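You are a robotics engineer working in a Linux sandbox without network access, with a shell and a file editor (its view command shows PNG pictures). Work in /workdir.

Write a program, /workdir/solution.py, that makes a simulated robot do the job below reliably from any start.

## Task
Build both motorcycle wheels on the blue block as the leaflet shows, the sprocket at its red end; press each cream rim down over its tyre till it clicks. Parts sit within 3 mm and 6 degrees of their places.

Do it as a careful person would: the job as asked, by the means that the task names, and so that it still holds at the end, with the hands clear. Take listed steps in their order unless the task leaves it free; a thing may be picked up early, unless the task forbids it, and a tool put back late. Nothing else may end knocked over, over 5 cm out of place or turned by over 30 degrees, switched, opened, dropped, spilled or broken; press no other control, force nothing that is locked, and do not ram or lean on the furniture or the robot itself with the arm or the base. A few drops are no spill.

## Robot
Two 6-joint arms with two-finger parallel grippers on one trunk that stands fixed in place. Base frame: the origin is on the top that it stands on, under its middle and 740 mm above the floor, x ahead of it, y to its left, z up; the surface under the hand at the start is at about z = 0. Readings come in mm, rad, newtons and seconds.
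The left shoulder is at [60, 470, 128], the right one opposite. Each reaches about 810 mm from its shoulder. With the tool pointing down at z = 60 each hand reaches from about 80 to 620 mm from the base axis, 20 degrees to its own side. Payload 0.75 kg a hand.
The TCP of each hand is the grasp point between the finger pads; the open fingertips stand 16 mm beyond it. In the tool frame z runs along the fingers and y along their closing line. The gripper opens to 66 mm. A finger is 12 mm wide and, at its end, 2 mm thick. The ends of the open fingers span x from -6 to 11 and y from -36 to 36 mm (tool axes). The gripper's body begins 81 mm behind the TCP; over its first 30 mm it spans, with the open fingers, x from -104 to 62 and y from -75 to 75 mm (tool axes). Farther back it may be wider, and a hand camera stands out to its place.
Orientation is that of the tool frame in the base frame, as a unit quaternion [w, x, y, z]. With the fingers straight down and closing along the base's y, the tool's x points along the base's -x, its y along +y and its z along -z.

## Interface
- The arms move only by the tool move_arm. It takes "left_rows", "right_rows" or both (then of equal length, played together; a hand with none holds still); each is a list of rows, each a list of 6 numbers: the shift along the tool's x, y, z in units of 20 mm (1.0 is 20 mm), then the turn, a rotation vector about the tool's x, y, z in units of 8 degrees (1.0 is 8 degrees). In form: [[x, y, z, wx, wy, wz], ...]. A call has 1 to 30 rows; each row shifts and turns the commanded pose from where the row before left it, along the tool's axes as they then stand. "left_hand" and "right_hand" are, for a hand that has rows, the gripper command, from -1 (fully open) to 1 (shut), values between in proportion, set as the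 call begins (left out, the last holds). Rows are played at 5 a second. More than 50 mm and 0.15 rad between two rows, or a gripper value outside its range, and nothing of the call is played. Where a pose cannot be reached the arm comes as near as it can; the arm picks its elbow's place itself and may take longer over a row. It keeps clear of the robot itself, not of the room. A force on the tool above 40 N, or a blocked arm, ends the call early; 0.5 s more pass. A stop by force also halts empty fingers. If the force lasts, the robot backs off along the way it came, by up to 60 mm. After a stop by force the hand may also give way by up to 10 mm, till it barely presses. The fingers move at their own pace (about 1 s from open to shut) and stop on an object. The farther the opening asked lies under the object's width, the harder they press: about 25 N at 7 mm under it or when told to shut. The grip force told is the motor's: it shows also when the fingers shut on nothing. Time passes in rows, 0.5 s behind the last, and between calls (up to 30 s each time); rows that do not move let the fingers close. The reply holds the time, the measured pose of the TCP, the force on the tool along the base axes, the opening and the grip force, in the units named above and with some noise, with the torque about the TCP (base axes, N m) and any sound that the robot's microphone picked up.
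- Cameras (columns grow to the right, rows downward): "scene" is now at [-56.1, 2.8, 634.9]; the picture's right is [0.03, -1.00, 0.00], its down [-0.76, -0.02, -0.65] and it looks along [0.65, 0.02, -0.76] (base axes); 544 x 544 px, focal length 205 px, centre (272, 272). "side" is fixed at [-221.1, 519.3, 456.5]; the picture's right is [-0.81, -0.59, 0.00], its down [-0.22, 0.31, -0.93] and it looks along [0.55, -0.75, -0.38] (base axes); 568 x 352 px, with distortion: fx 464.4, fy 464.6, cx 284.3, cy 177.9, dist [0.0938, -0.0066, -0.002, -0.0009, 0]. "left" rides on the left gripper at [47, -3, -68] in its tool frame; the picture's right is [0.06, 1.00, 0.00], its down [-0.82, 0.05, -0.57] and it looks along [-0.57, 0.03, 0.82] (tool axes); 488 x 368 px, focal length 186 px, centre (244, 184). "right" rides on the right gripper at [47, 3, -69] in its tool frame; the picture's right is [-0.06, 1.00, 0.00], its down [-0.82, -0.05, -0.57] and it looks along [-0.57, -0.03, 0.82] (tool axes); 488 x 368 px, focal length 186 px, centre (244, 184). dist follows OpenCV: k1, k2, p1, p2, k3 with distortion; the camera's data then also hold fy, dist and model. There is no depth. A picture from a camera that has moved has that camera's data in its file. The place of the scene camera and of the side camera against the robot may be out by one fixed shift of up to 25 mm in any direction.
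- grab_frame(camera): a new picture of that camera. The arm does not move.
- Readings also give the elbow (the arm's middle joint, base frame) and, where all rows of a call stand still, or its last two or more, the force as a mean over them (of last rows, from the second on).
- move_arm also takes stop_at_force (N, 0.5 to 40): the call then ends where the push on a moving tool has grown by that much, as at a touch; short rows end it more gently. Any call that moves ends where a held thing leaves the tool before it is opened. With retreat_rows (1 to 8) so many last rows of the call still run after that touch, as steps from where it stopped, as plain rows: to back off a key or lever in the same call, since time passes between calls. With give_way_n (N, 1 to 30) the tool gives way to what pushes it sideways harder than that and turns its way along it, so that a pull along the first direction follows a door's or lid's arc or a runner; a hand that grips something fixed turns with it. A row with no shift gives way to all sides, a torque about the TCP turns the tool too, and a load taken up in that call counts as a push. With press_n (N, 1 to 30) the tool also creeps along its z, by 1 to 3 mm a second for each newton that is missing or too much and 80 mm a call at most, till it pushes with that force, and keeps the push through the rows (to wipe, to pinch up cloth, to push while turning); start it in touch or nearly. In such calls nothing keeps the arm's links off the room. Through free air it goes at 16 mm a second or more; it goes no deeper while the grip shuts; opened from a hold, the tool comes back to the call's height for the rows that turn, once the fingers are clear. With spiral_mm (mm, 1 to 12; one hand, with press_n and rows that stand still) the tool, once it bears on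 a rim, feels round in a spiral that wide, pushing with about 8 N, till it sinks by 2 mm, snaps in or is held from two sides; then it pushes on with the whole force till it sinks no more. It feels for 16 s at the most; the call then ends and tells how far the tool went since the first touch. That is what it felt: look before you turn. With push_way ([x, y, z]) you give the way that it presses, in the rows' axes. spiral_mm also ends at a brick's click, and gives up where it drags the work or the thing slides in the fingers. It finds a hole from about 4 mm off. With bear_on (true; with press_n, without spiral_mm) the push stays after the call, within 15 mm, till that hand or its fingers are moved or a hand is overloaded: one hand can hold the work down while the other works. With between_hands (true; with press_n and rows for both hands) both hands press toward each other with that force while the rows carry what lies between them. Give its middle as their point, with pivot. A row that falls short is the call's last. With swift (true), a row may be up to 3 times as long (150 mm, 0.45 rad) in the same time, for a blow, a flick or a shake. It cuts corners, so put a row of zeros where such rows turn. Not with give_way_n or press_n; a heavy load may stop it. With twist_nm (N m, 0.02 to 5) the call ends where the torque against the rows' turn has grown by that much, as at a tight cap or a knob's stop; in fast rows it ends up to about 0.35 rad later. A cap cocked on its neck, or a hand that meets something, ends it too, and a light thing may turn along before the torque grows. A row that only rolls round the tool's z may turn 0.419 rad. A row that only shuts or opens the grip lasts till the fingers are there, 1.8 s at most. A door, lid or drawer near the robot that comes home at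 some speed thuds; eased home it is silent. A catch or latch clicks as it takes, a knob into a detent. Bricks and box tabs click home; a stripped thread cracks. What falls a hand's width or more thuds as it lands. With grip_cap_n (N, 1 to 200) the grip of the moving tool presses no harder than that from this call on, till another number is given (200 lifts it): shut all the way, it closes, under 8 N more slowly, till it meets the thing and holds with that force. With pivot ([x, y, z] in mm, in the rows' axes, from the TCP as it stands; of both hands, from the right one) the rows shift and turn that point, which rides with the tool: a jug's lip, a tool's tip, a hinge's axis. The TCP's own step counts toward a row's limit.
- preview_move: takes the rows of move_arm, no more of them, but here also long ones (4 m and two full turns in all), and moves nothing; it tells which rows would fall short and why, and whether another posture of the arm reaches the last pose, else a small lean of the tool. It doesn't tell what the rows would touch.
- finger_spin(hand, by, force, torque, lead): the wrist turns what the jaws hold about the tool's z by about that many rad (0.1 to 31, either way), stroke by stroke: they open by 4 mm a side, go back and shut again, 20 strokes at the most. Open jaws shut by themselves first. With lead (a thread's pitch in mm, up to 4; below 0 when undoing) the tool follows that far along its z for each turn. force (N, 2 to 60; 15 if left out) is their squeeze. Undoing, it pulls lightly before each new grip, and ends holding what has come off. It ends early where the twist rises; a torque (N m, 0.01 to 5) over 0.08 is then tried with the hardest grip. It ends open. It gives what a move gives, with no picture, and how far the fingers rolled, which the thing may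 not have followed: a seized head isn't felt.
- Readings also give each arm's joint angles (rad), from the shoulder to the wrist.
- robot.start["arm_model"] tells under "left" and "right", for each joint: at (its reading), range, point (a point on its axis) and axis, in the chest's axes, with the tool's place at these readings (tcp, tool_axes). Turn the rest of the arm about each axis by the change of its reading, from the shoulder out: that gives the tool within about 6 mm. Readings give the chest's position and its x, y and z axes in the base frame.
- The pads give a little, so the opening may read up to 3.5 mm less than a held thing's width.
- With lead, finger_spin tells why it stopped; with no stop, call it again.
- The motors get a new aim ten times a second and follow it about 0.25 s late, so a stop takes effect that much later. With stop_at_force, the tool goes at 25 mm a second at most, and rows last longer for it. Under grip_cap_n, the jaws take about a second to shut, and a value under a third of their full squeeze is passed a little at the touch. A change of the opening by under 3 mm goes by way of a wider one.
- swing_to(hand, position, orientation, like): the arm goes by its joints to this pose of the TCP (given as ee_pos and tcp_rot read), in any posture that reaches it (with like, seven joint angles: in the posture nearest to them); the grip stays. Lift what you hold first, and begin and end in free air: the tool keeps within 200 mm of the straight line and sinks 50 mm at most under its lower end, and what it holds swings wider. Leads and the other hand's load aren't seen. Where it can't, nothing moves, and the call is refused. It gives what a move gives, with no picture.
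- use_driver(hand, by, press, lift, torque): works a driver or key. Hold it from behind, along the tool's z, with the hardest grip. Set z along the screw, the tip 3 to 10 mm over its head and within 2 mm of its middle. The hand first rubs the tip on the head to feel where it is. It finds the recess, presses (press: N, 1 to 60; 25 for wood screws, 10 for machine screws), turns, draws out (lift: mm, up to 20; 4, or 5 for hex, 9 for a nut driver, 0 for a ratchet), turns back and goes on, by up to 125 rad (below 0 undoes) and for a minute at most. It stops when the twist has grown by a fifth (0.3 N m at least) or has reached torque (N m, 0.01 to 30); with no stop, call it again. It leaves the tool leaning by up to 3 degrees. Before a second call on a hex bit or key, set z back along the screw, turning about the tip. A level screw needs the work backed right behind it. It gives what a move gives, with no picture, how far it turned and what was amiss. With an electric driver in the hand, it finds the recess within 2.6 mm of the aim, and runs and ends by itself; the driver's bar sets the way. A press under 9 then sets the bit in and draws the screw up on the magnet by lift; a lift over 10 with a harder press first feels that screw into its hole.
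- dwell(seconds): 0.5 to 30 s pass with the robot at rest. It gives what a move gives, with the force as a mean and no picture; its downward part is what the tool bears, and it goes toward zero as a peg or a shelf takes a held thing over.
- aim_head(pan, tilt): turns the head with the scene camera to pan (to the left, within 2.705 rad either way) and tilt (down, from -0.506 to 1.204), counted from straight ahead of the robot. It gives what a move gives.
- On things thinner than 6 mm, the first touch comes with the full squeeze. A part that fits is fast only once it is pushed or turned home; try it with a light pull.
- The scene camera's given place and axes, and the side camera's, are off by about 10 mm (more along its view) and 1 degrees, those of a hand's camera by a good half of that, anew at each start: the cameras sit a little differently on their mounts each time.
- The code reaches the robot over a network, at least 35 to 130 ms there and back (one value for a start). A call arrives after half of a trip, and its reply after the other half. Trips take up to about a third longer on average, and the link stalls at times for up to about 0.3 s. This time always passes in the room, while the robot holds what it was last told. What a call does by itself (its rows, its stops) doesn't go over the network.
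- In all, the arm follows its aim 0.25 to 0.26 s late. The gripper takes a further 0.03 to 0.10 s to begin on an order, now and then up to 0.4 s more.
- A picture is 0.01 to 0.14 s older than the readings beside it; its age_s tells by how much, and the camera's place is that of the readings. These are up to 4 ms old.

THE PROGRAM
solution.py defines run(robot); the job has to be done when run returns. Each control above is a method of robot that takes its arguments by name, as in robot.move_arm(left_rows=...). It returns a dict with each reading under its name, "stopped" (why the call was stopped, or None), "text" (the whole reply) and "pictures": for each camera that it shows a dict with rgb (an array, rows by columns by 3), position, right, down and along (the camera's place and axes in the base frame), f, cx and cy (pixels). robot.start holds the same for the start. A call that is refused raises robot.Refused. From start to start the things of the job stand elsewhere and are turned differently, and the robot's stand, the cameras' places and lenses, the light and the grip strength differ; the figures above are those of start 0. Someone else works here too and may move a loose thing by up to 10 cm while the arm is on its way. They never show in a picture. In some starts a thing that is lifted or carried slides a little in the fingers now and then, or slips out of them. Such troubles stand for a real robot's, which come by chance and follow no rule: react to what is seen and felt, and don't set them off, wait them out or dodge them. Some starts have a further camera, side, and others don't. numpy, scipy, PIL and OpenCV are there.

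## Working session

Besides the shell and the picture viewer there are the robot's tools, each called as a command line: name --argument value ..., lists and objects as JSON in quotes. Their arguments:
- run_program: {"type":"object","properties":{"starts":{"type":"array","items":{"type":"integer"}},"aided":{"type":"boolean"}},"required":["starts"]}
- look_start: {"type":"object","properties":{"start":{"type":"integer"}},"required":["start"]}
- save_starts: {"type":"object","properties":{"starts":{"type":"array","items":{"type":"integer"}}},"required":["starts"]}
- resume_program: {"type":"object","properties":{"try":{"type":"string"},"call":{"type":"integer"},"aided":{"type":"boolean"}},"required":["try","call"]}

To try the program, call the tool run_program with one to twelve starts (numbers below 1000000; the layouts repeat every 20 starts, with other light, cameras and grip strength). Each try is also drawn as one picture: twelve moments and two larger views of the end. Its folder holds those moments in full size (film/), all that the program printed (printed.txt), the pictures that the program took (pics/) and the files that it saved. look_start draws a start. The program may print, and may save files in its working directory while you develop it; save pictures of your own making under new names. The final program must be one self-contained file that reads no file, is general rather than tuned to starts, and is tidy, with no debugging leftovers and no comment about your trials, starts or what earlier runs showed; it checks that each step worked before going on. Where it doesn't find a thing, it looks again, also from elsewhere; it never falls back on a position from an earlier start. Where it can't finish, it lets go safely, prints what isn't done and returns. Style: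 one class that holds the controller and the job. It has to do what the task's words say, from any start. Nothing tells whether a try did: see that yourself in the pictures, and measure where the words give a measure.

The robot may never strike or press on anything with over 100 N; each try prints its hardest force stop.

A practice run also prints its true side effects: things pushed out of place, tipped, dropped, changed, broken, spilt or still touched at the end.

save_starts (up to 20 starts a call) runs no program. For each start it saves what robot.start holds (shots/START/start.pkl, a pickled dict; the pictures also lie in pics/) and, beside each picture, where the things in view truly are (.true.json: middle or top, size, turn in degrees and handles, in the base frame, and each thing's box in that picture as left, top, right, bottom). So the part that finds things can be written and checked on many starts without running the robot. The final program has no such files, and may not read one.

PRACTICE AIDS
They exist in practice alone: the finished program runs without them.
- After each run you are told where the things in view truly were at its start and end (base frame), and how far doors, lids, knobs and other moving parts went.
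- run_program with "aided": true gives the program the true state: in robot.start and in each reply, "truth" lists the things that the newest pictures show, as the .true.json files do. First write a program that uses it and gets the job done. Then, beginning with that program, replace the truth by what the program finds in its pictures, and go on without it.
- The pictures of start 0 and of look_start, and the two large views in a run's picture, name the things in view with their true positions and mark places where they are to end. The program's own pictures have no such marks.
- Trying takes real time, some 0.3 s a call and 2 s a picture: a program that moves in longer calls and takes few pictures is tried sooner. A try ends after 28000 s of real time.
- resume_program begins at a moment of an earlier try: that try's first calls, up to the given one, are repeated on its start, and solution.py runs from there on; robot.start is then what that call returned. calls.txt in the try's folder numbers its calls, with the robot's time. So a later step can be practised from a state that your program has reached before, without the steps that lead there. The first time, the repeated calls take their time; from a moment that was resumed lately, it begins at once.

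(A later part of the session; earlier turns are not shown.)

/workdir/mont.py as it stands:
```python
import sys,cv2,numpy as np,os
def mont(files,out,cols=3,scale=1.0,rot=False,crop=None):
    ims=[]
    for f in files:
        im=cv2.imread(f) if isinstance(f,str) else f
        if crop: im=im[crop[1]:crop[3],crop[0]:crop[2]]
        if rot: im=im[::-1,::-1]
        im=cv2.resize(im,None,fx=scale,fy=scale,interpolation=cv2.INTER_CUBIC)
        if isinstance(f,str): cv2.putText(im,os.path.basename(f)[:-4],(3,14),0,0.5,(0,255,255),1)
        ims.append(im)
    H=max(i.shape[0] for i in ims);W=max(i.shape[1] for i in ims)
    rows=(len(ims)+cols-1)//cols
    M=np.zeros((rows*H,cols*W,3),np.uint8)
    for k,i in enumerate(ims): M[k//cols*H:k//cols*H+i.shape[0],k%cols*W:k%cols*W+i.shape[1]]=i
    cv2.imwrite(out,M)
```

run_program --starts '[6]' --aided true

```text
start 6: the program ran to its end; ended at 77 s after 57 calls; force stops 0; side effects: none; picture: runs/004_start6/film.png
truly, at the start (base frame, mm): brake drum middle [203.0, 88.0, 23.0], turned -90.0 degrees; chain sprocket middle [203.0, 20.0, 23.0], turned -90.0 degrees; grey wheel core middle [322.0, 302.0, 5.0], turned -170.0 degrees; treaded tyre middle [308.0, -206.0, 6.0], turned -162.0 degrees; grey wheel core middle [187.0, 237.0, 16.0], turned -46.0 degrees; treaded tyre middle [198.0, -109.0, 17.0], turned -101.0 degrees; cream wheel rim middle [269.0, 253.0, 17.0], turned 106.0 degrees; cream wheel rim middle [167.0, 146.0, 19.0], turned 163.0 degrees; red tape gun middle [319.0, -506.0, 29.0], turned 10.0 degrees; address label middle [310.0, -690.0, 75.0], turned -90.0 degrees; label feeder middle [336.0, -690.0, 38.0], turned -90.0 degrees; brown carton left top flap middle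 [165.0, -695.0, 9.0], turned to 0.0 degrees (shut 90.0, open 0.0); brown carton front top flap middle [169.0, -730.0, 2.0], turned to 0.0 degrees (shut 90.0, open 0.0); wheel block middle [305.0, 50.0, 34.0], turned -90.0 degrees; wheel project board middle [275.0, 50.0, 12.0], turned -90.0 degrees; wheel leaflet middle [556.0, 122.0, 133.0], turned -87.0 degrees
truly, at the end (base frame, mm): brake drum middle [199.0, 75.0, 23.0], turned -89.0 degrees; chain sprocket middle [188.0, -28.0, 16.0], turned 112.0 degrees; grey wheel core middle [322.0, 302.0, 5.0], turned -170.0 degrees; treaded tyre middle [308.0, -213.0, 6.0], turned -162.0 degrees; grey wheel core middle [181.0, 224.0, 16.0], turned -45.0 degrees; treaded tyre middle [198.0, -122.0, 17.0], turned -100.0 degrees; cream wheel rim middle [262.0, 242.0, 17.0], turned 107.0 degrees; cream wheel rim middle [162.0, 132.0, 19.0], turned 163.0 degrees; wheel block middle [302.0, 39.0, 34.0], turned -89.0 degrees; wheel project board middle [272.0, 38.0, 12.0], turned -89.0 degrees; wheel leaflet middle [556.0, 122.0, 133.0], turned -87.0 degrees; red tape gun middle [319.0, -506.0, 29.0], turned 10.0 degrees
truly, parts that move: brown carton left top flap turns from 90 (shut) to 0 (open) degrees: 0 at the start, 0 to 0 on the way, 0 at the end; brown carton front top flap turns from 90 (shut) to 0 (open) degrees: 0 at the start, 0 to 0 on the way, 0 at the end
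cmd [250. 300. 250.] err [ 1.9 -1.5 -2.1] dq [-2 19 -9  2  6 -1] F [3.61, -2.95, 2.58] t 1.8 
cmd [ 250. -300.  250.] err [ 2.   2.1 -2.4] dq [ 8 17 -6 -8  2  6] F [3.26, 3.43, 1.93] t 32.4 
cmd [305.  94. 150.] err [  3.   -1.2 -11.7] dq [ -3  36 -14  -1   8  -1] F [4.54, -6.55, 0.78] t 64.4 
0.6 13.2
0.2 26.1
-0.2 39.5
-0.6 53.1
1 0.3
```

```bash
cd /workdir; python3 -c "
from mont import *
import pickle,glob
st,log=pickle.load(open(sorted(glob.glob('runs/*'))[-1]+'/log.pkl','rb'))
P=[l for l in log if l[0]=='pic']
print([(i,l[1][0],l[2]) for i,l in enumerate(P)])
I=[np.ascontiguousarray(l[3]['rgb'][...,::-1]) for l in P]
mont([I[i] for i in (3,4,5,6,7,8,11,12,13,14,15,16,17,18,19,21)],'v/a.png',4,2.0,False,(134,50,354,250))
mont([I[i] for i in (0,1,9,10,2,20)],'v/b.png',3,1.1,False)
"
```

```text
[(0, 'r', 'top'), (1, 'r', 'top'), (2, 'r', 'block'), (3, 'r', 'block'), (4, 'r', 'spr'), (5, 'r', 'spr'), (6, 'r', 'tyre'), (7, 'r', 'tyre'), (8, 'r', 'tyre'), (9, 'r', 'top'), (10, 'l', 'top'), (11, 'l', 'rim'), (12, 'l', 'rim'), (13, 'l', 'rim'), (14, 'l', 'core'), (15, 'l', 'core'), (16, 'l', 'core'), (17, 'l', 'drum'), (18, 'l', 'drum'), (19, 'l', 'drum'), (20, 'l', 'pin'), (21, 'l', 'pin'), (22, 'l', 'grip'), (23, 'l', 'grip'), (24, 'l', 'grip'), (25, 'l', 'grip'), (26, 'l', 'grip')]
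```

View /workdir/v/a.png

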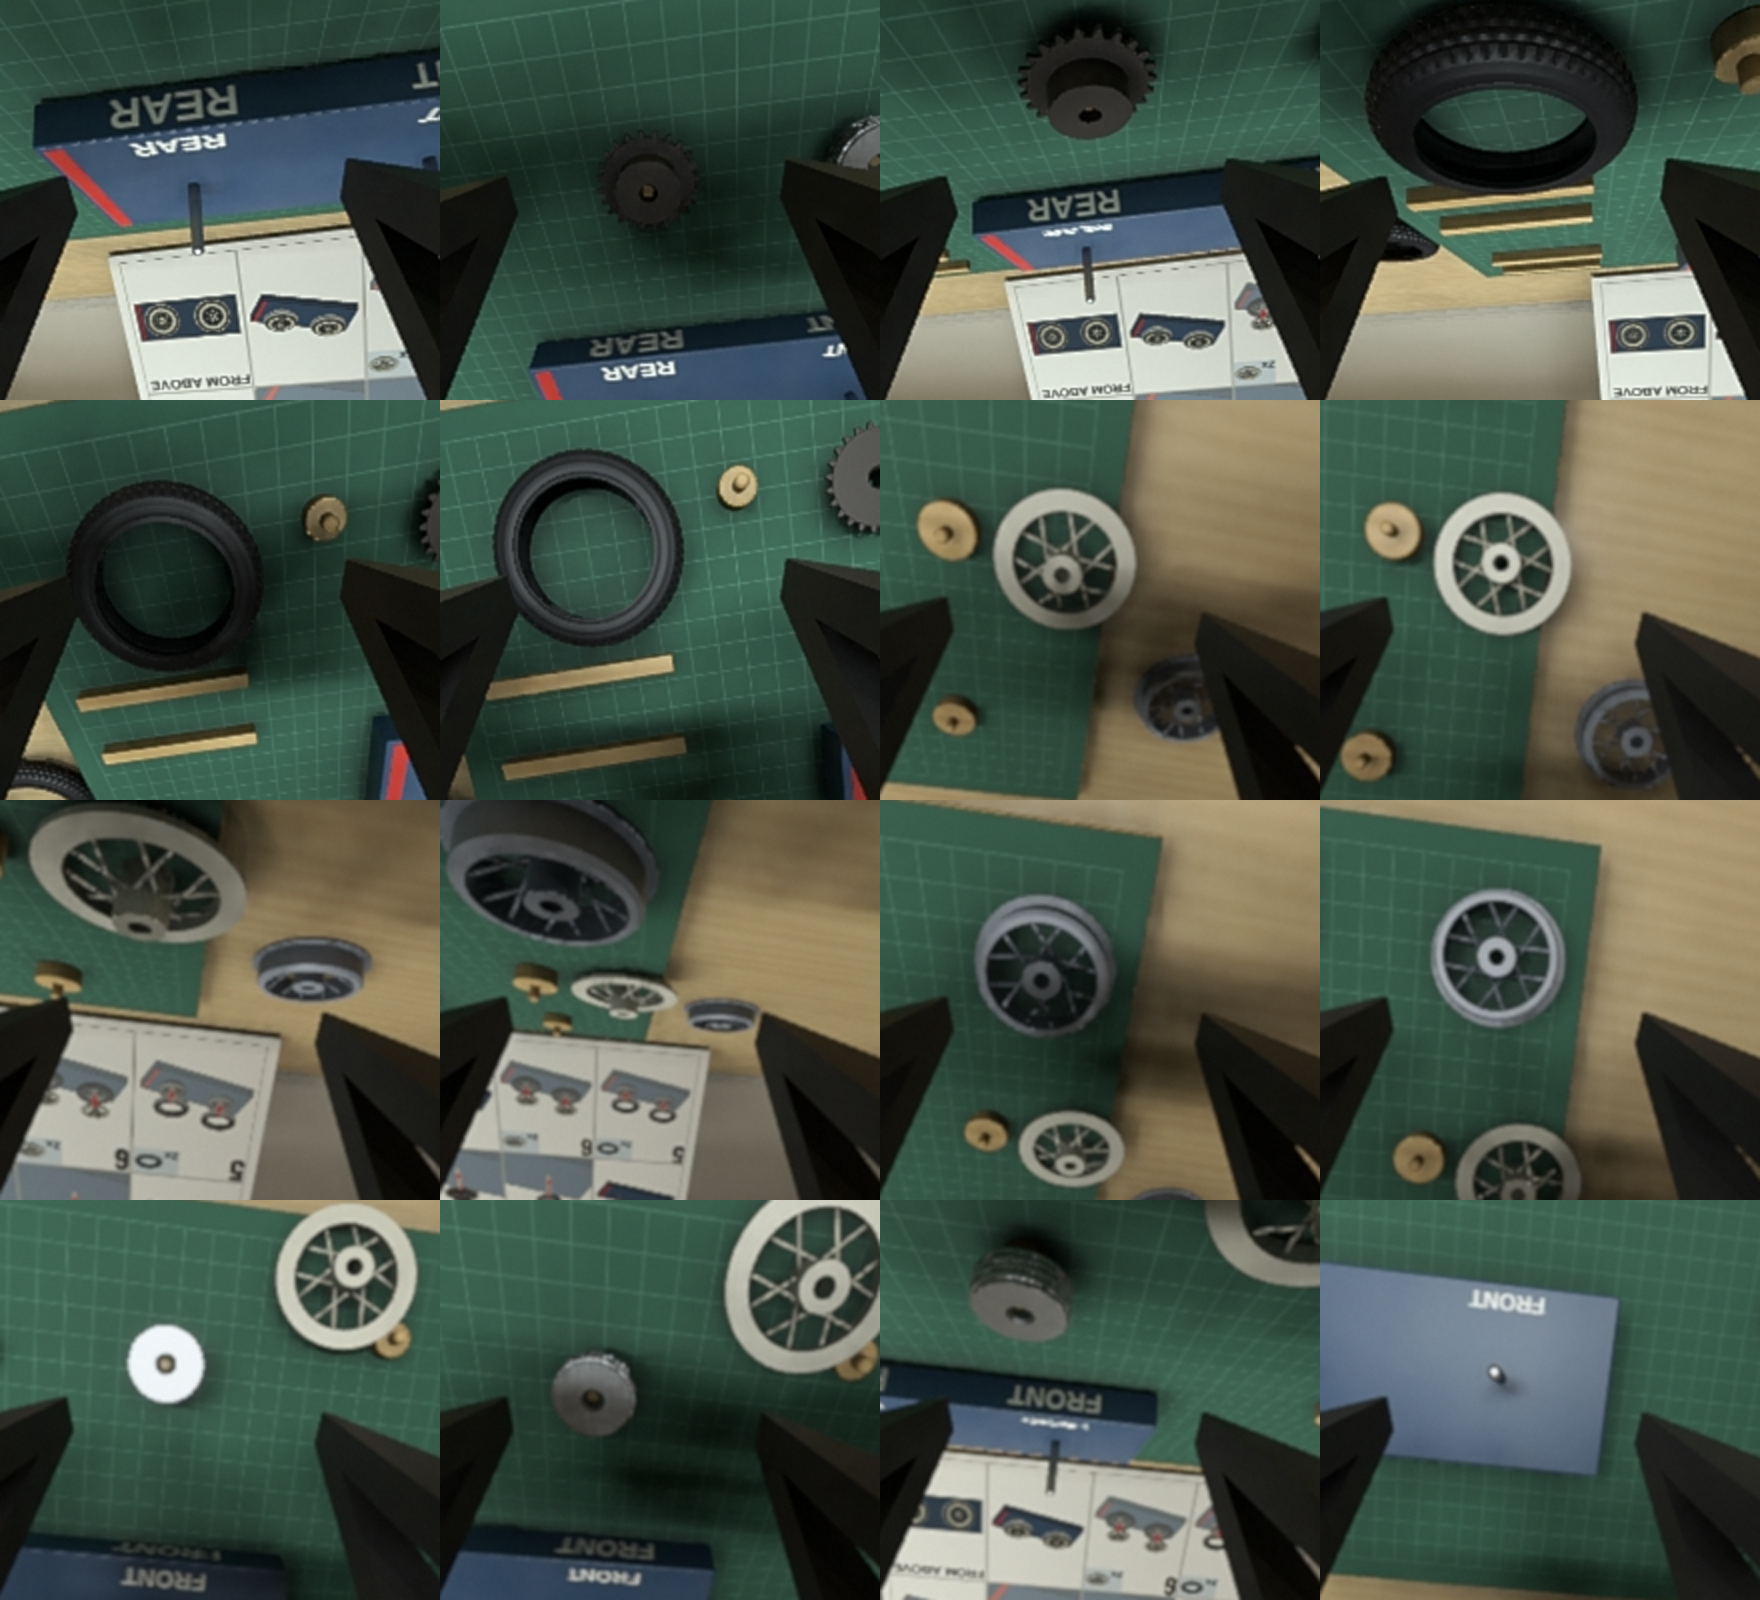

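View /workdir/v/b.png

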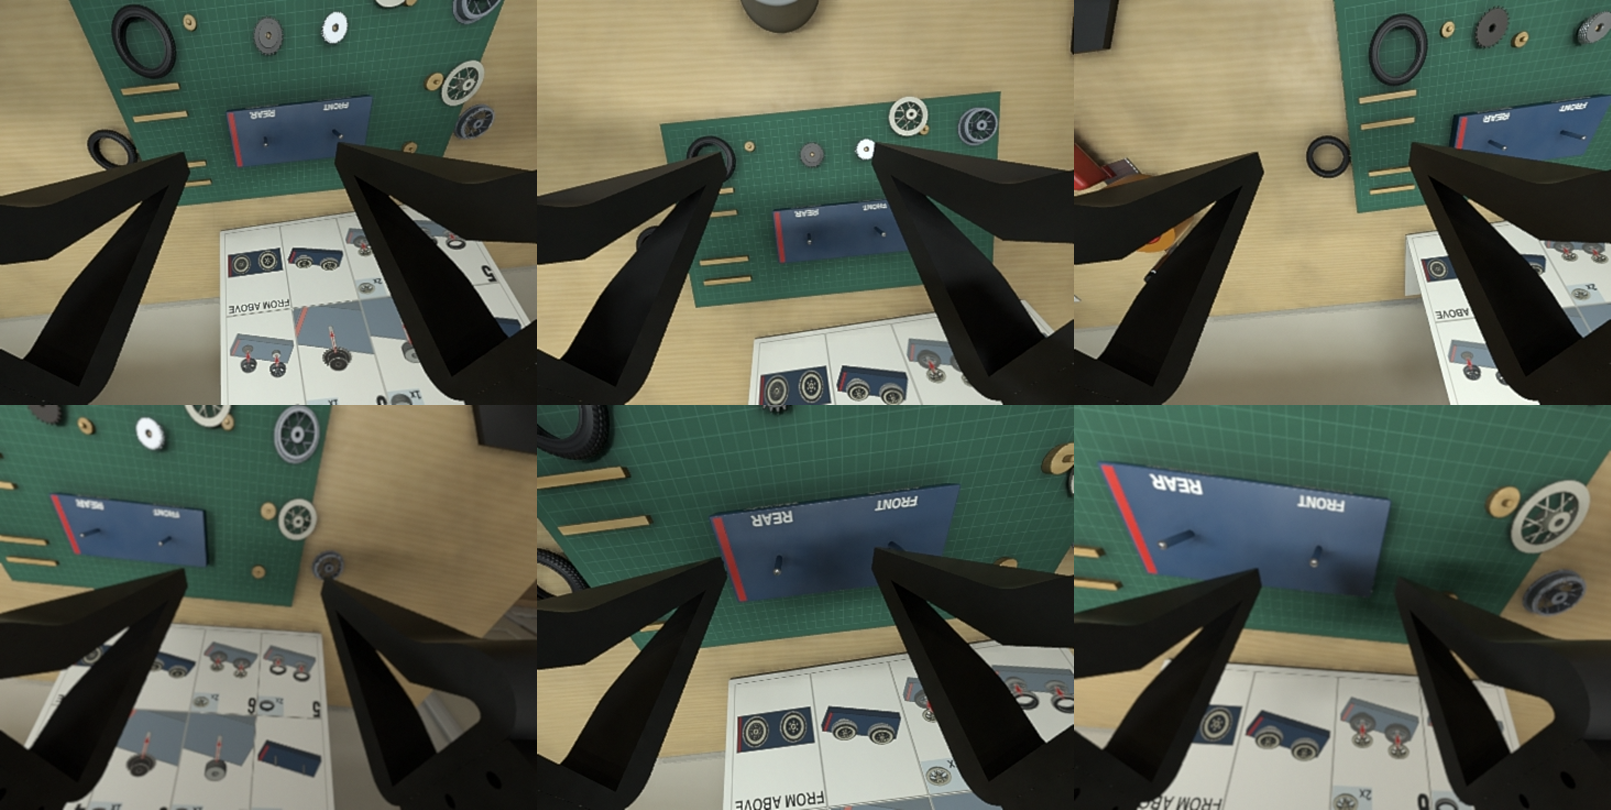

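```bash
cd /workdir; cat > vis0.py <<'EOF'
import numpy as np, cv2, pickle, glob, json
from scipy.spatial.transform import Rotation as Rot
from scipy import ndimage as ndi
def cam_of(pic):
    R=Rot.from_matrix(np.array([pic['right'],pic['down'],pic['along']]).T).as_matrix()
    return R,np.array(pic['position'],float)
def proj(pic,R,p,X):
    c=(X-p)@R
    return c[...,:2]/np.maximum(c[...,2:],1e-3)*pic['f']+[pic['cx'],pic['cy']]
def samp(img,uv,off=-0.5):
    m=(uv+off).astype(np.float32); sh=m.shape[:-1]
    m=m.reshape(-1,sh[-1],2)
    o=cv2.remap(img,m[...,0],m[...,1],cv2.INTER_LINEAR,borderMode=cv2.BORDER_CONSTANT,borderValue=(np.nan,)*4 if img.dtype==np.float32 else 0)
    return o.reshape(sh+img.shape[2:])
def ortho(pic,R,p,x0,x1,y0,y1,z,res):
    xs=np.arange(x0,x1,res);ys=np.arange(y0,y1,res)
    X=np.stack(np.broadcast_arrays(xs[:,None],ys[None,:],z),-1).astype(float)
    return samp(pic['rgb'],proj(pic,R,p,X))
def load(run): 
    st,log=pickle.load(open(glob.glob(f'/workdir/runs/{run:03d}_*')[0]+'/log.pkl','rb'))
    return st,log,[l for l in log if l[0]=='pic']
EOF
python3 -c "
from vis0 import *
st,log,P=load(4)
pic=P[1][3]
uv=np.array([(661-537,124),(1001-537,92),(695-537,307)])/1.1
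im=cv2.resize(pic['rgb'][70:300,100:440,::-1],None,fx=5,fy=5,interpolation=cv2.INTER_CUBIC)
cv2.imwrite('v/a.png',im)
print({k:v for k,v in pic.items() if k!='rgb'})
print([(t['name'],t['box']) for t in P[1][4]])
for s in range(20):
    st=pickle.load(open(f'shots/{s}/start.pkl','rb'))
    o=[]
    for h in ('left','right'):
        pic=st['pictures'][h];R,p=cam_of(pic);q=st[h+'_tcp_rot'];T=Rot.from_quat(q[1:]+q[:1]).as_matrix()
        o+=[pic['f'],((p-st[h+'_ee_pos'])@T).round(1),np.degrees(Rot.from_matrix(T.T@R).as_euler('zyx')).round(1), pic.get('dist')]
    print(s,*o)
"
```

```text
{'position': array([215. ,   3.5, 281.7]), 'right': array([ 0.0497,  0.9984, -0.0263]), 'down': array([ 0.98  , -0.0437,  0.1945]), 'along': array([ 0.1931, -0.0354, -0.9806]), 'f': 185.9, 'cx': 244.0, 'cy': 184.0, 'age_s': 0.04}Traceback (most recent call last):
  File "<string>", line 9, in <module>
    print([(t['name'],t['box']) for t in P[1][4]])
                      ~^^^^^^^
KeyError: 'box'
```

View /workdir/v/a.png

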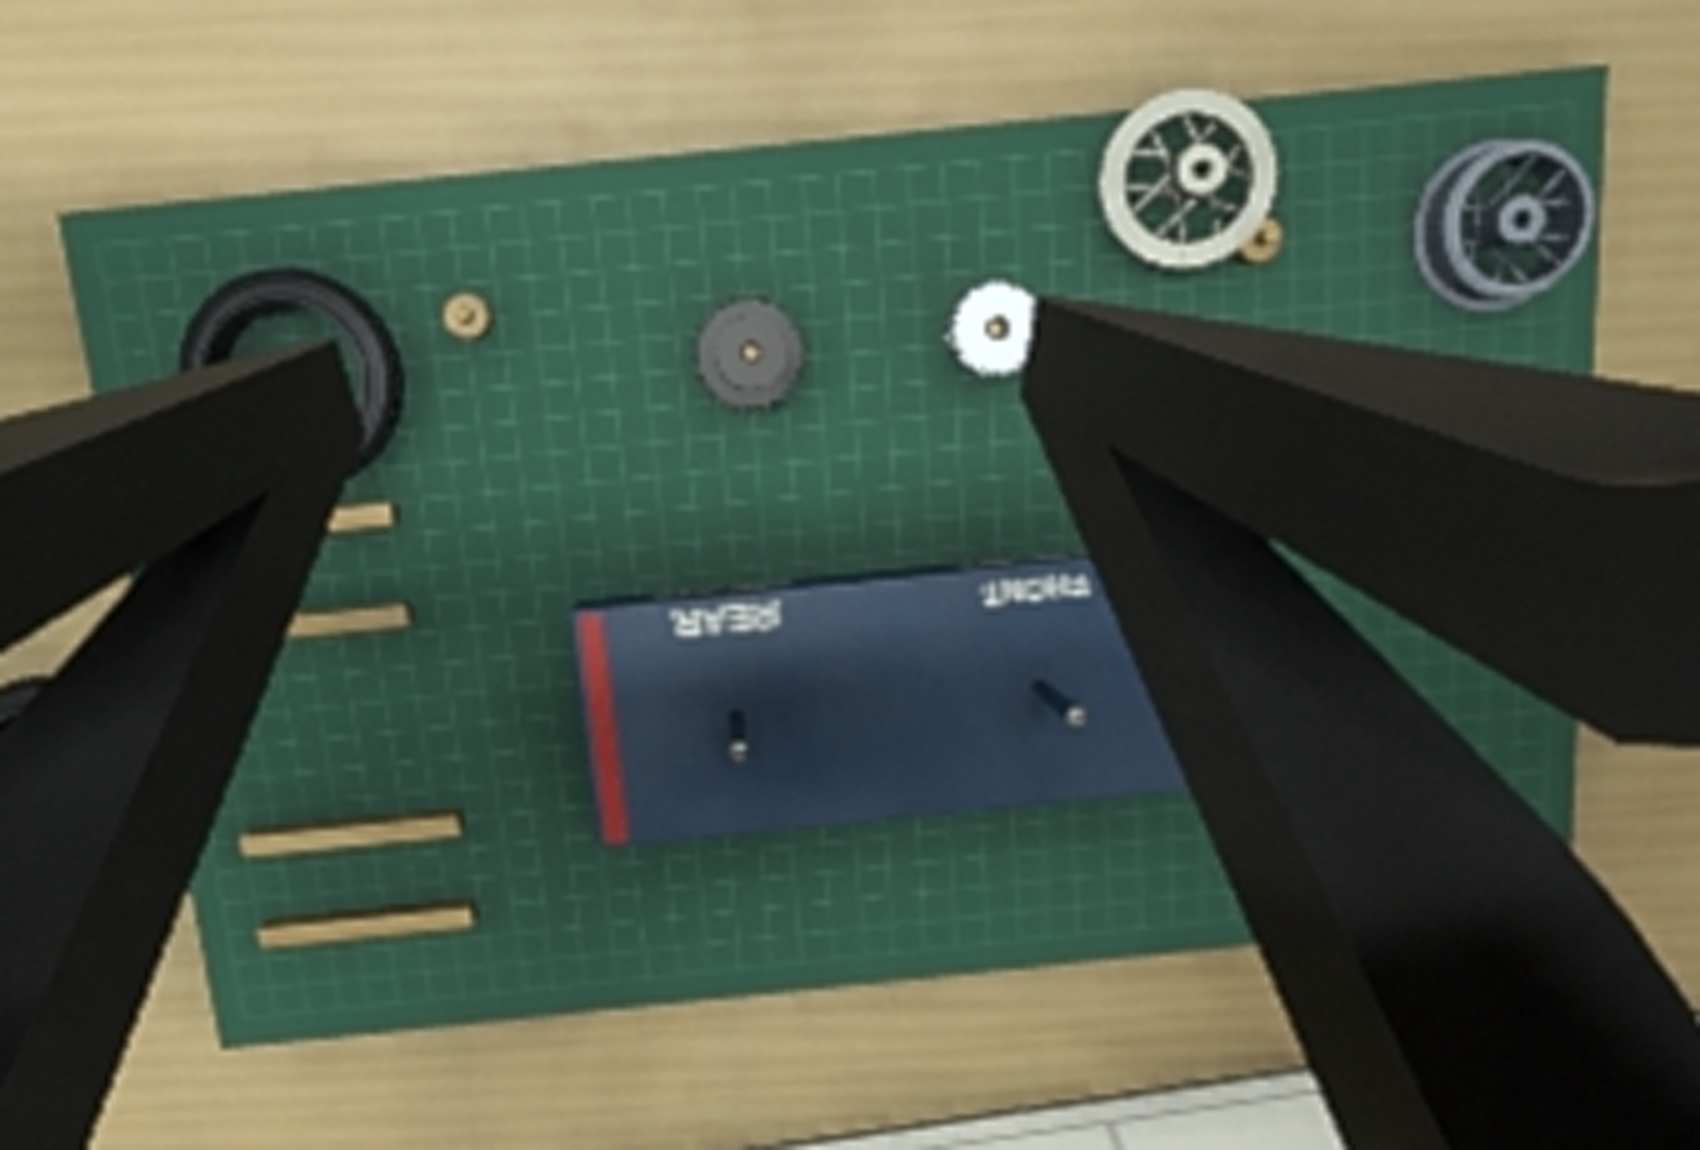

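```bash
cd /workdir; python3 -c "
from vis0 import *
for s in range(0,20,3):
    st=pickle.load(open(f'shots/{s}/start.pkl','rb'))
    o=[]
    for h in ('left','right'):
        pic=st['pictures'][h];R,p=cam_of(pic);q=st[h+'_tcp_rot'];T=Rot.from_quat(q[1:]+q[:1]).as_matrix()
        o+=[pic['f'],((p-st[h+'_ee_pos'])@T).round(1),np.degrees(Rot.from_matrix(T.T@R).as_euler('zyx')).round(1), pic.get('dist')]
    print(s,*o, st['pictures']['scene']['position'],st['pictures']['scene']['f'],st['head pan, tilt'])
st,log,P=load(4)
pic=P[1][3]
uv=np.array([(60,214),(1608,66),(221,1048)])/5+[100,70]
X=np.array([(-130,-220,11),(-130,220,11),(130,-220,11)],float)
R,p=cam_of(pic);p=p-[275,50,0]
from scipy.optimize import least_squares
def f(v):
    R2=Rot.from_rotvec(v[:3]).as_matrix()@R
    a=proj(pic,R2,p+v[3:],X)-uv
    e=proj(pic,R2,p+v[3:],np.array([[-130,220,11],[130,220,11.]]));d=e[1]-e[0];n=np.array([d[1],-d[0]])/np.linalg.norm(d)
    e2=proj(pic,R2,p+v[3:],np.array([[130,-220,11],[130,220,11.]]));d=e2[1]-e2[0];n2=np.array([d[1],-d[0]])/np.linalg.norm(d)
    return np.r_[a.ravel(),(np.array([1573,830])/5+[100,70]-e[0])@n,(np.array([1250,944])/5+[100,70]-e2[0])@n2]
r=least_squares(f,np.zeros(6));print(np.degrees(r.x[:3]),r.x[3:],r.fun.round(2))
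R2=Rot.from_rotvec(r.x[:3]).as_matrix()@R;p2=p+r.x[3:]
o=ortho(pic,R2,p2,-140,140,-230,230,11,0.3)[...,::-1].copy()
for x in range(-130,131,10): cv2.line(o,(0,int((x+140)/.3)),(25,int((x+140)/.3)),(0,0,255),1)
for y in range(-220,221,10): cv2.line(o,(int((y+230)/.3),0),(int((y+230)/.3),25),(0,0,255),1)
cv2.imwrite('v/a.png',o)
ims=[]
for s in range(20):
    st=pickle.load(open(f'shots/{s}/start.pkl','rb'))
    ims.append(st['pictures']['right']['rgb'][0:230,60:430,::-1].copy())
from mont import *
mont(ims,'v/b.png',5,0.9)
"
```

```text
0 185.9 [ 47.9  -2.2 -68.4] [ 85.7 -35.   -2.5] None 185.9 [ 46.4   2.  -67.7] [ 94.1 -35.    2.4] None [-56.1   2.8 634.9] 204.8 [0.026, 0.859]
3 185.9 [ 47.   -3.7 -68.3] [ 85.9 -35.1  -2.4] None 185.9 [ 47.    3.8 -67.5] [ 94.3 -35.    2.4] None [-90.1   8.9 604.9] 207.9 [0.127, 1.201]
6 185.9 [ 47.6  -3.3 -68.4] [ 85.8 -35.2  -2.3] None 185.9 [ 46.3   3.5 -67.7] [ 94.3 -35.1   2.5] None [-86.5  12.8 607.5] 249.8 [0.173, 1.162]
9 185.9 [ 46.6  -3.1 -68. ] [ 85.8 -35.1  -2.5] None 185.9 [ 48.    3.2 -67.7] [ 94.2 -35.2   2.4] None [-78.7   0.9 612.4] 230.4 [0.01, 1.1]
12 185.9 [ 46.4  -2.5 -68.5] [ 85.8 -35.   -2.3] None 185.9 [ 47.3   2.1 -67.6] [ 94.3 -34.9   2.5] None [-66.6  -8.7 623.5] 280.5 [-0.093, 0.974]
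15 185.9 [ 47.7  -3.2 -68.3] [ 85.7 -35.   -2.4] None 185.9 [ 46.3   2.6 -67.8] [ 94.2 -35.1   2.4] None [-74.6  -8.5 616.2] 244.0 [-0.098, 1.056]
18 185.9 [ 47.7  -2.5 -68.3] [ 85.9 -35.1  -2.3] None 185.9 [ 46.4   3.  -67.9] [ 94.3 -35.    2.5] None [-74.7  -5.9 615.8] 207.4 [-0.07, 1.059]
[ 2.72984311  2.38354432 -2.62344526] [7.12838303 1.0564558  6.95218955] [-0.   -0.21 -0.12 -0.23  0.29  0.04  0.2   0.49]
```

View /workdir/v/a.png

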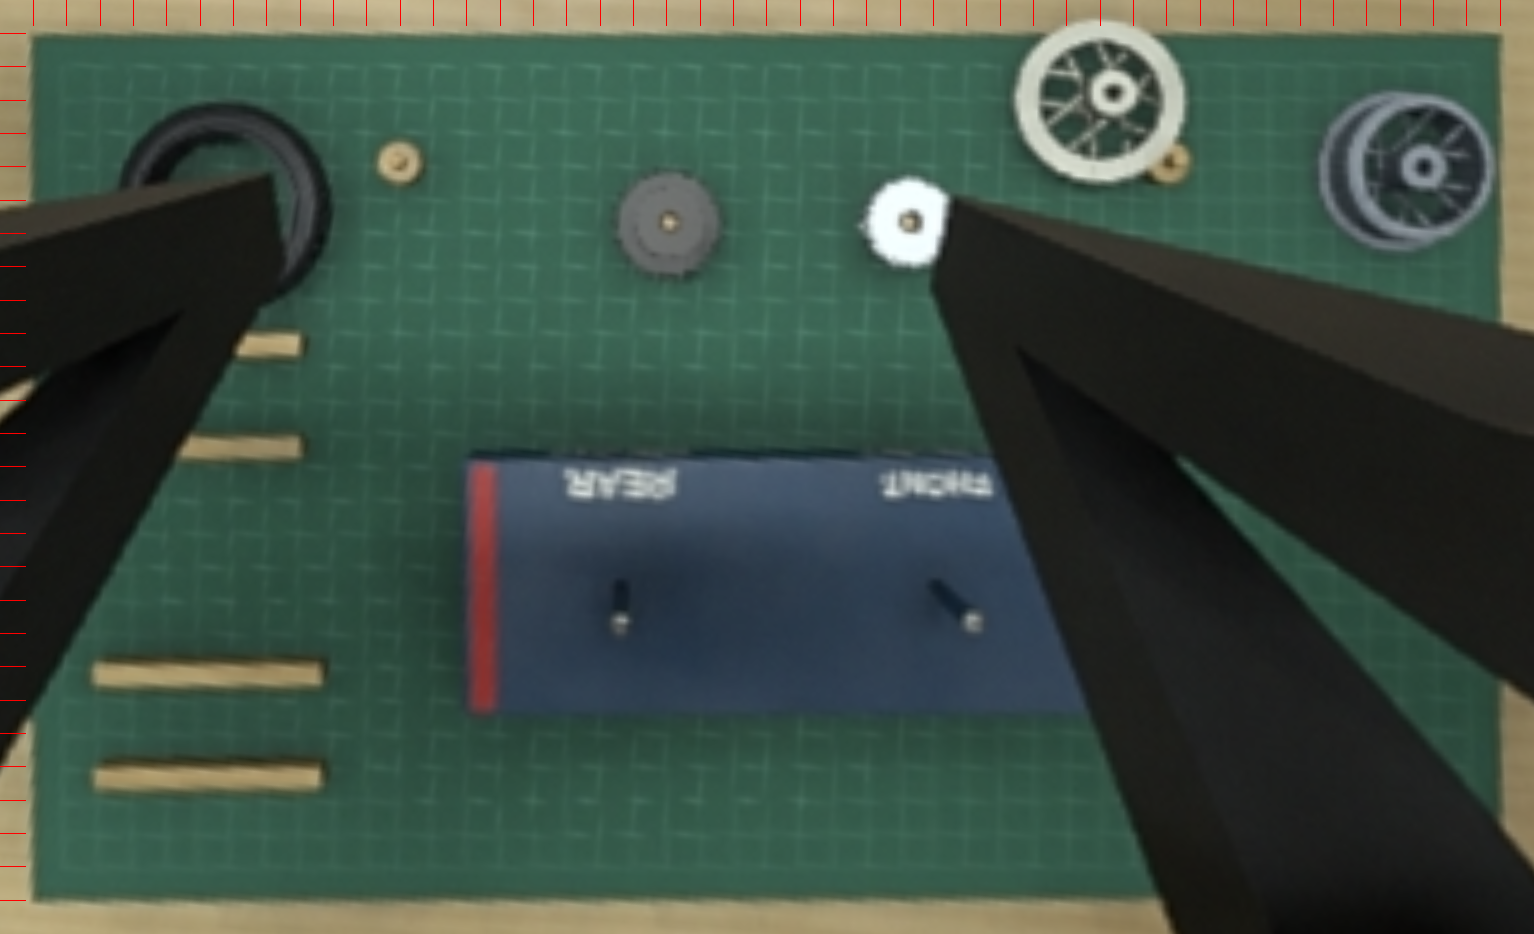

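View /workdir/v/b.png

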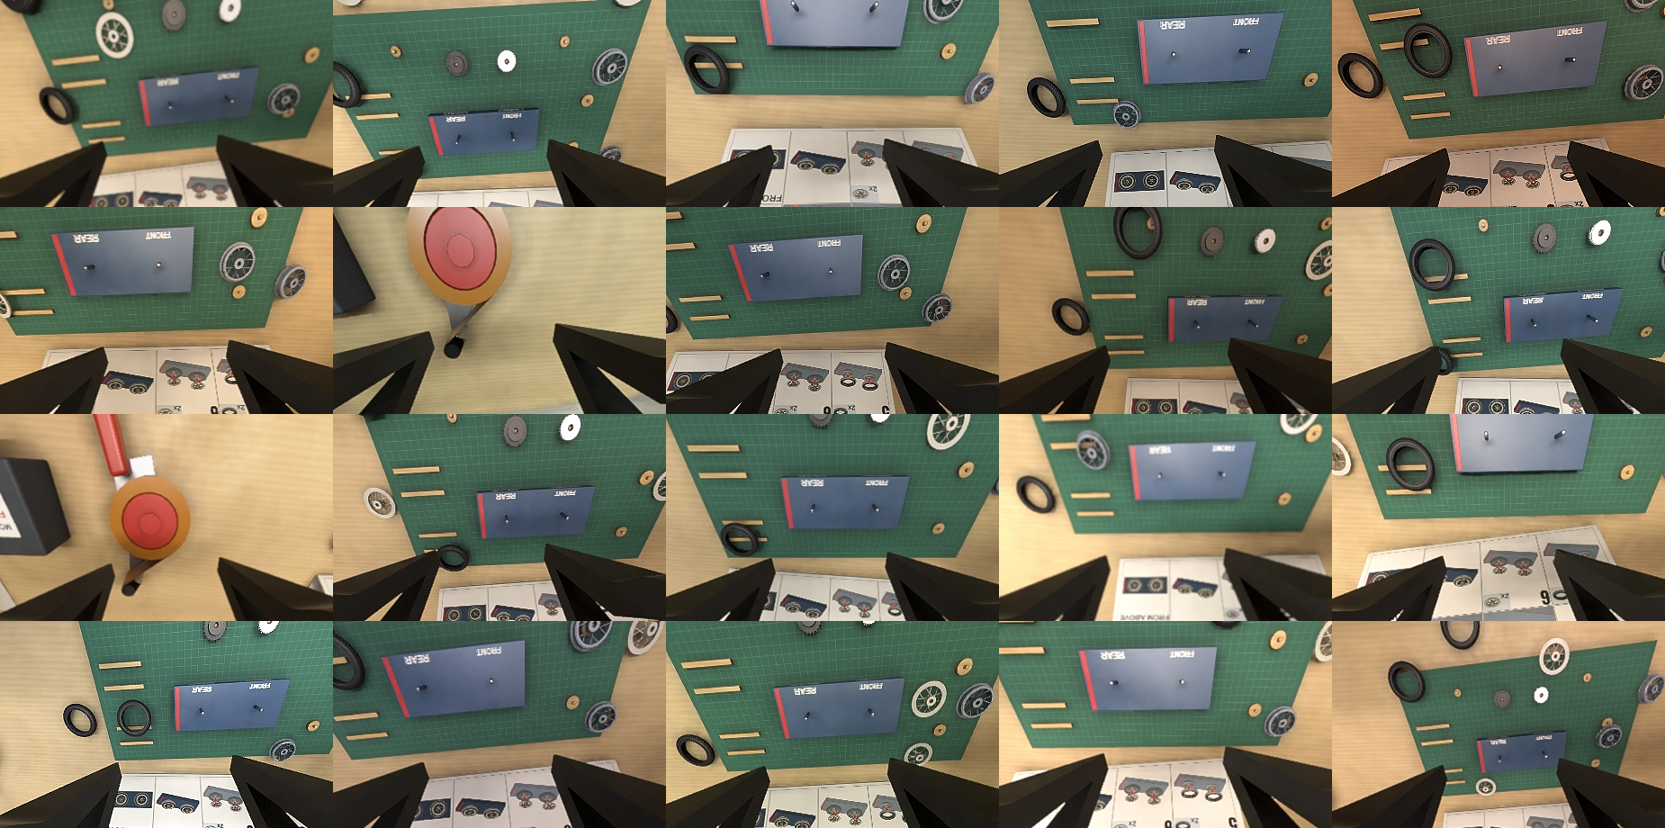

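```bash
cd /workdir; cat > trk.py <<'EOF'
from vis0 import *
MAT_Z=11.0; TOP_Z=27.0
def features(pic):
    rgb=pic['rgb'].astype(np.float32)
    L=np.log(cv2.GaussianBlur(rgb,(0,0),0.8)+6)
    a,b=L[...,1]-L[...,0],L[...,2]-L[...,1]
    seed=(a-b>0.45)&(a>0.2)&(L[...,1]>3.6)
    a0,b0,l0=(np.median(x[seed]) for x in (a,b,L[...,1])) if seed.sum()>200 else (0.55,-0.25,4.6)
    a,b,l=a-a0,b-b0,L[...,1]-l0
    mat=(np.abs(a)<0.27)&(np.abs(b)<0.17)&(l>-1.3)
    blue=(b>0.28)&(a>-0.5)&(l>-1.3)
    red=(a<-1.0)&(b>0.1)
    wood=(a<-0.4)&(a>-1.0)&(b<0.05)&(l>-0.5)
    g=np.log(rgb[...,1]+rgb[...,2]*.5+rgb[...,0]*.5+12)
    return dict(mat=mat.astype(np.float32),block=(blue|red).astype(np.float32),blue=blue.astype(np.float32),red=red.astype(np.float32),wood=wood.astype(np.float32),g=g,ref=(a0,b0,l0),a=a,b=b,l=l,rgb=rgb)
def jac(pic,R,p,X):
    c=(X-p)@R; z=np.maximum(c[:,2],1e-3); f=pic['f']
    D=np.stack([R[:,0]-c[:,:1]/z[:,None]*R[:,2],R[:,1]-c[:,1:2]/z[:,None]*R[:,2]],1)*(f/z)[:,None,None]
    return c[:,:2]/z[:,None]*f+[pic['cx'],pic['cy']],D,z
def frame(pic,R,p,X,T,N):
    uv,D,z=jac(pic,R,p,X)
    t=np.einsum('nij,nj->ni',D,T); t/=np.linalg.norm(t,axis=1)[:,None]+1e-9
    n=np.c_[t[:,1],-t[:,0]]; s=np.einsum('ni,nij,nj->n',n,D,N); n*=np.where(s<0,-1,1)[:,None]
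    H,W=pic['rgb'].shape[:2]
    ok=(z>20)&(uv[:,0]>2)&(uv[:,0]<W-2)&(uv[:,1]>2)&(uv[:,1]<H-2)
    return uv,t,n,np.abs(s),ok
def sides(c,hx,hy,step):
    for N,d,h in (((1,0,0),hx,hy),((-1,0,0),hx,hy),((0,1,0),hy,hx),((0,-1,0),hy,hx)):
        N=np.array(N,float);T=np.array([-N[1],N[0],0])
        s=np.arange(-h+4,h-3,step)
        yield np.array(c,float)+N*d+s[:,None]*T,T,N
def outline(pic,F,R,p,reach):
    out=[]
    E=[(X,T,N,'mat','wood') for X,T,N in sides((0,0,MAT_Z),130,220,6)]
    for X,T,N in sides((30,0,TOP_Z),36,88,3):
        if (p-X[0])@N>0: X[:,2]=MAT_Z
        E.append((X,T,N,'block','mat'))
    X=np.c_[np.arange(-2,63,3.),np.full(22,-79),np.full(22,TOP_Z)]
    E.append((X,np.array([1.,0,0]),np.array([0,1.,0]),'red','blue'))
    k=np.arange(-reach-5,reach+6)
    for X,T,N,A,B in E:
        uv,t,n,s,ok=frame(pic,R,p,X,np.tile(T,(len(X),1)),np.tile(N,(len(X),1)))
        if not ok.any(): continue
        X,uv,n=X[ok],uv[ok],n[ok]
        q=uv[:,None]+k[None,:,None]*n[:,None]
        a,b=np.nan_to_num(samp(F[A],q)),np.nan_to_num(samp(F[B],q))
        m=2*reach+1
        sc=sum(a[:,i:i+m] for i in (1,2,3,4))*sum(b[:,i:i+m] for i in (6,7,8,9))/16
        sc=ndi.gaussian_filter1d(sc,0.7,axis=1)
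        j=np.argmax(sc-0.2*np.abs(k[5:-5])/reach,1); good=sc[np.arange(len(j)),j]>0.4
        out.append((X[good],n[good],(uv+(j-reach)[:,None]*n)[good]))
    return [np.concatenate(x) for x in zip(*out)] if out else [np.zeros((0,3)),np.zeros((0,2)),np.zeros((0,2))]
gx,gy=np.meshgrid(np.arange(-120,121,10.),np.arange(-205,206,10.));G1=np.c_[gx.ravel(),gy.ravel()]
gx,gy=np.meshgrid(np.arange(-115,116,10.),np.arange(-210,211,10.));G2=np.c_[gx.ravel(),gy.ravel()]
GX=np.c_[np.r_[G1,G2],np.full(len(G1)+len(G2),MAT_Z)];GN=np.r_[np.tile([1.,0,0],(len(G1),1)),np.tile([0,1.,0],(len(G2),1))];GT=GN[:,[1,0,2]]
def grid(pic,F,R,p,reach):
    uv,t,n,s,ok=frame(pic,R,p,GX,GT,GN); ok&=s>0.65
    X,T,uv,n,s=GX[ok],GT[ok],uv[ok],n[ok],s[ok]
    if len(X)==0: return [np.zeros((0,3)),np.zeros((0,2)),np.zeros((0,2))]
    k=np.arange(-12,13)*0.5
    along=proj(pic,R,p,X[:,None]+np.linspace(-3,3,5)[None,:,None]*T[:,None])
    q=along[:,:,None]+k[None,None,:,None]*n[:,None,None]
    g=samp(F['g'],q).mean(1); m=np.nan_to_num(samp(F['mat'],q)).mean((1,2))
    g=ndi.gaussian_filter1d(np.nan_to_num(g),1.2,axis=1)
    r=g[:,4:-4]-0.5*(g[:,:-8]+g[:,8:]); kk=k[4:-4]
    rr=np.where(np.abs(kk)[None]<=np.minimum(min(reach,3.5),s*4.5)[:,None],r,-1)
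    j=rr.argmax(1);i=np.arange(len(j));y0,y1,y2=r[i,j-1],r[i,j],r[i,j+1]
    good=(m>0.95)&(y1>0.008)&(y1>=y0)&(y1>=y2)
    d=kk[j]+0.25*(y0-y2)/np.minimum(y0-2*y1+y2,-1e-9)
    return X[good],n[good],(uv+d[:,None]*n)[good]
def solve(pic,R,p,R0,p0,groups,prior):
    for _ in range(4):
        A=np.diag(1/prior**2); b=-A@np.r_[Rot.from_matrix(R@R0.T).as_rotvec(),p-p0]; res=[]
        for (X,n,q),scale,sig in groups:
            uv,D,z=jac(pic,R,p,X); e=((q-uv)*n).sum(1); g=np.einsum('ni,nij->nj',n,D)
            J=-np.c_[np.cross(X-p,g),g]; w=1/(1+(e/scale)**2)**2/sig**2
            A+=J.T@(J*w[:,None]); b+=J.T@(w*e); res.append(e)
        d=np.linalg.solve(A,b); R=Rot.from_rotvec(d[:3]).as_matrix()@R; p=p+d[3:]
    return R,p,res,A
def track(pic,R0,p0,F=None,reaches=(40,30,20,12,7,4),prior=np.r_[[0.06]*3,[12.]*3]):
    F=F or features(pic); R,p=R0,p0
    for reach in reaches:
        o=outline(pic,F,R,p,reach)
        R,p,res,A=solve(pic,R,p,R0,p0,[(o,reach*0.6,max(3,reach/2))],prior)
    for reach,sc in ((3.5,2),(2.5,1.2),(1.5,0.7),(1.5,0.6)):
        o=outline(pic,F,R,p,4); g=grid(pic,F,R,p,reach)
        R,p,res,A=solve(pic,R,p,R0,p0,[(o,2,3),(g,sc,0.6)],prior)
    info=dict(no=int((np.abs(res[0])<2).sum()),nO=len(res[0]),ng=int((np.abs(res[1])<0.5).sum()),nG=len(res[1]),mad=float(np.median(np.abs(res[1]))) if len(res[1]) else 9,A=A)
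    return R,p,info
def draw(pic,R,p,sc=2,extra=()):
    im=cv2.resize(pic['rgb'][...,::-1],None,fx=sc,fy=sc,interpolation=cv2.INTER_CUBIC)
    pts=[X for X,T,N in sides((0,0,MAT_Z),130,220,4)]+[X for X,T,N in sides((30,0,TOP_Z),36,88,3)]+list(extra)
    for X in pts:
        X=np.array(X,float);X=X[(X-p)@R[:,2]>10]
        for u in proj(pic,R,p,X)*sc-0.5: cv2.circle(im,(int(u[0]*16),int(u[1]*16)),8,(0,255,255),-1,cv2.LINE_AA,4)
    return im
if __name__=='__main__':
    import time
    for s in range(20):
        st=pickle.load(open(f'shots/{s}/start.pkl','rb'))
        c=[t['centre'] for t in json.load(open(f'shots/{s}/pics/000_scene.true.json'))['things'] if t['name']=='wheel block'][0]
        o=''
        for h in ('left','right'):
            pic=st['pictures'][h];R0,p0=cam_of(pic);p0=p0-[c[0]-30,c[1],0]
            t=time.time();R,p,i=track(pic,R0,p0)
            o+=f" | {np.degrees(Rot.from_matrix(R@R0.T).as_rotvec()).round(1)} {(p-p0).round(0)} o {i['no']}/{i['nO']} g {i['ng']}/{i['nG']} {i['mad']:.2f}"
        print(s,o)
    print(time.time()-t)
EOF
python3 trk.py
```

```text
0  | [ 1.9 -1.   2.4] [-4. -0.  9.] o 246/268 g 436/451 0.14 | [ 2.5 -1.9 -1.8] [-11.  10.   4.] o 272/272 g 572/587 0.11
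1  | [ 1.9 -2.4  1.2] [-9. -5. -1.] o 231/254 g 169/171 0.12 | [2.2 0.3 0.6] [-5. 12. -5.] o 322/337 g 749/758 0.11
2  | [ 0.7 -0.3 -0.2] [ 2. -7.  2.] o 18/18 g 24/26 0.10 | [1.2 0.7 3.6] [-6. -2.  5.] o 179/180 g 495/499 0.14
3  | [-2.5  1.1  2.9] [-4.  2. 12.] o 277/277 g 315/317 0.14 | [ 0.3 -0.8  1.3] [-5.  5.  1.] o 262/262 g 595/612 0.14
4  | [ 0.3  2.  -0.2] [6. 5. 5.] o 262/262 g 203/203 0.13 | [-0.2  1.8 -2. ] [-2. -7. -2.] o 281/281 g 567/584 0.13
5  | [-2.3 -3.9  0.8] [-8. -2. -4.] o 32/32 g 110/117 0.16 | [ 0.3 -0.9  1.4] [-0.  1. -2.] o 285/285 g 554/581 0.13
6  | [-1.5  0.8  3.1] [-5.  5.  6.] o 269/271 g 147/148 0.10 | [0. 0. 0.] [0. 0. 0.] o 0/0 g 0/0 9.00
7  | [ 0.3 -1.3  1.8] [0. 0. 6.] o 254/254 g 98/99 0.16 | [ 1.2 -2.4  0.1] [-14.   5.   9.] o 297/297 g 466/488 0.15
8  | [3.2 0.1 2.1] [ 6.  3. -1.] o 209/230 g 402/417 0.11 | [ 2.8 -0.1  3. ] [-2. -1.  1.] o 246/247 g 608/626 0.13
9  | [-2.7  1.9  0.5] [-0.  1. 12.] o 209/210 g 514/520 0.14 | [ 1.8  0.8 -0.7] [-1. -0. -0.] o 259/262 g 623/636 0.12
10  | [ 2.4 -0.  -3.1] [ 4.  2. -8.] o 189/213 g 194/196 0.11 | [0.9 1.8 3.7] [-8. -1.  3.] o 13/13 g 4/4 0.09
11  | [-1.  -1.1  3.8] [-3. -3.  3.] o 248/268 g 318/319 0.12 | [ 1.5 -1.5  0.7] [-8. 11.  9.] o 262/262 g 656/672 0.12
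12  | [ 2.2 -1.2 -2.5] [ 0. -7.  7.] o 116/124 g 300/307 0.17 | [ 0.  -3.5  3. ] [-10.  10.  -2.] o 292/293 g 595/610 0.14
13  | [ 2.2 -1.5  3.2] [-5.  1. -1.] o 274/274 g 265/271 0.11 | [-1.4 -3.1  2. ] [-7.  0. -1.] o 267/267 g 344/365 0.15
14  | [-1.4  1.7 -0.3] [1. 7. 9.] o 200/214 g 335/337 0.12 | [2.3 2.1 2.4] [-4. -6. 10.] o 183/183 g 547/549 0.14
15  | [ 0.9  3.3 -1.6] [-0. 11.  7.] o 269/275 g 358/370 0.17 | [-1.7 -1.9  0.1] [-5. -6.  3.] o 293/293 g 531/541 0.13
16  | [-3.3  0.2 -2.3] [-12.   6.  12.] o 258/258 g 118/124 0.14 | [ 2.3 -1.8 -1.8] [-5. 12. -5.] o 287/287 g 537/557 0.10
17  | [ 1.7 -1.7 -1.8] [ 2. -8. -3.] o 129/148 g 239/249 0.15 | [-0.1 -2.1 -0.3] [-5.  7. -6.] o 288/288 g 545/554 0.11
18  | [-1.3 -0.1  1.1] [ 3. -5. -2.] o 64/67 g 173/175 0.14 | [0.2 0.7 2.4] [ 3. -5.  5.] o 273/273 g 553/577 0.15
19  | [-1.8  0.5 -1.2] [-4.  2. -3.] o 260/270 g 412/420 0.15 | [ 0.1  3.9 -2.5] [ -1. -10.  10.] o 308/308 g 244/247 0.11
0.04954385757446289
```

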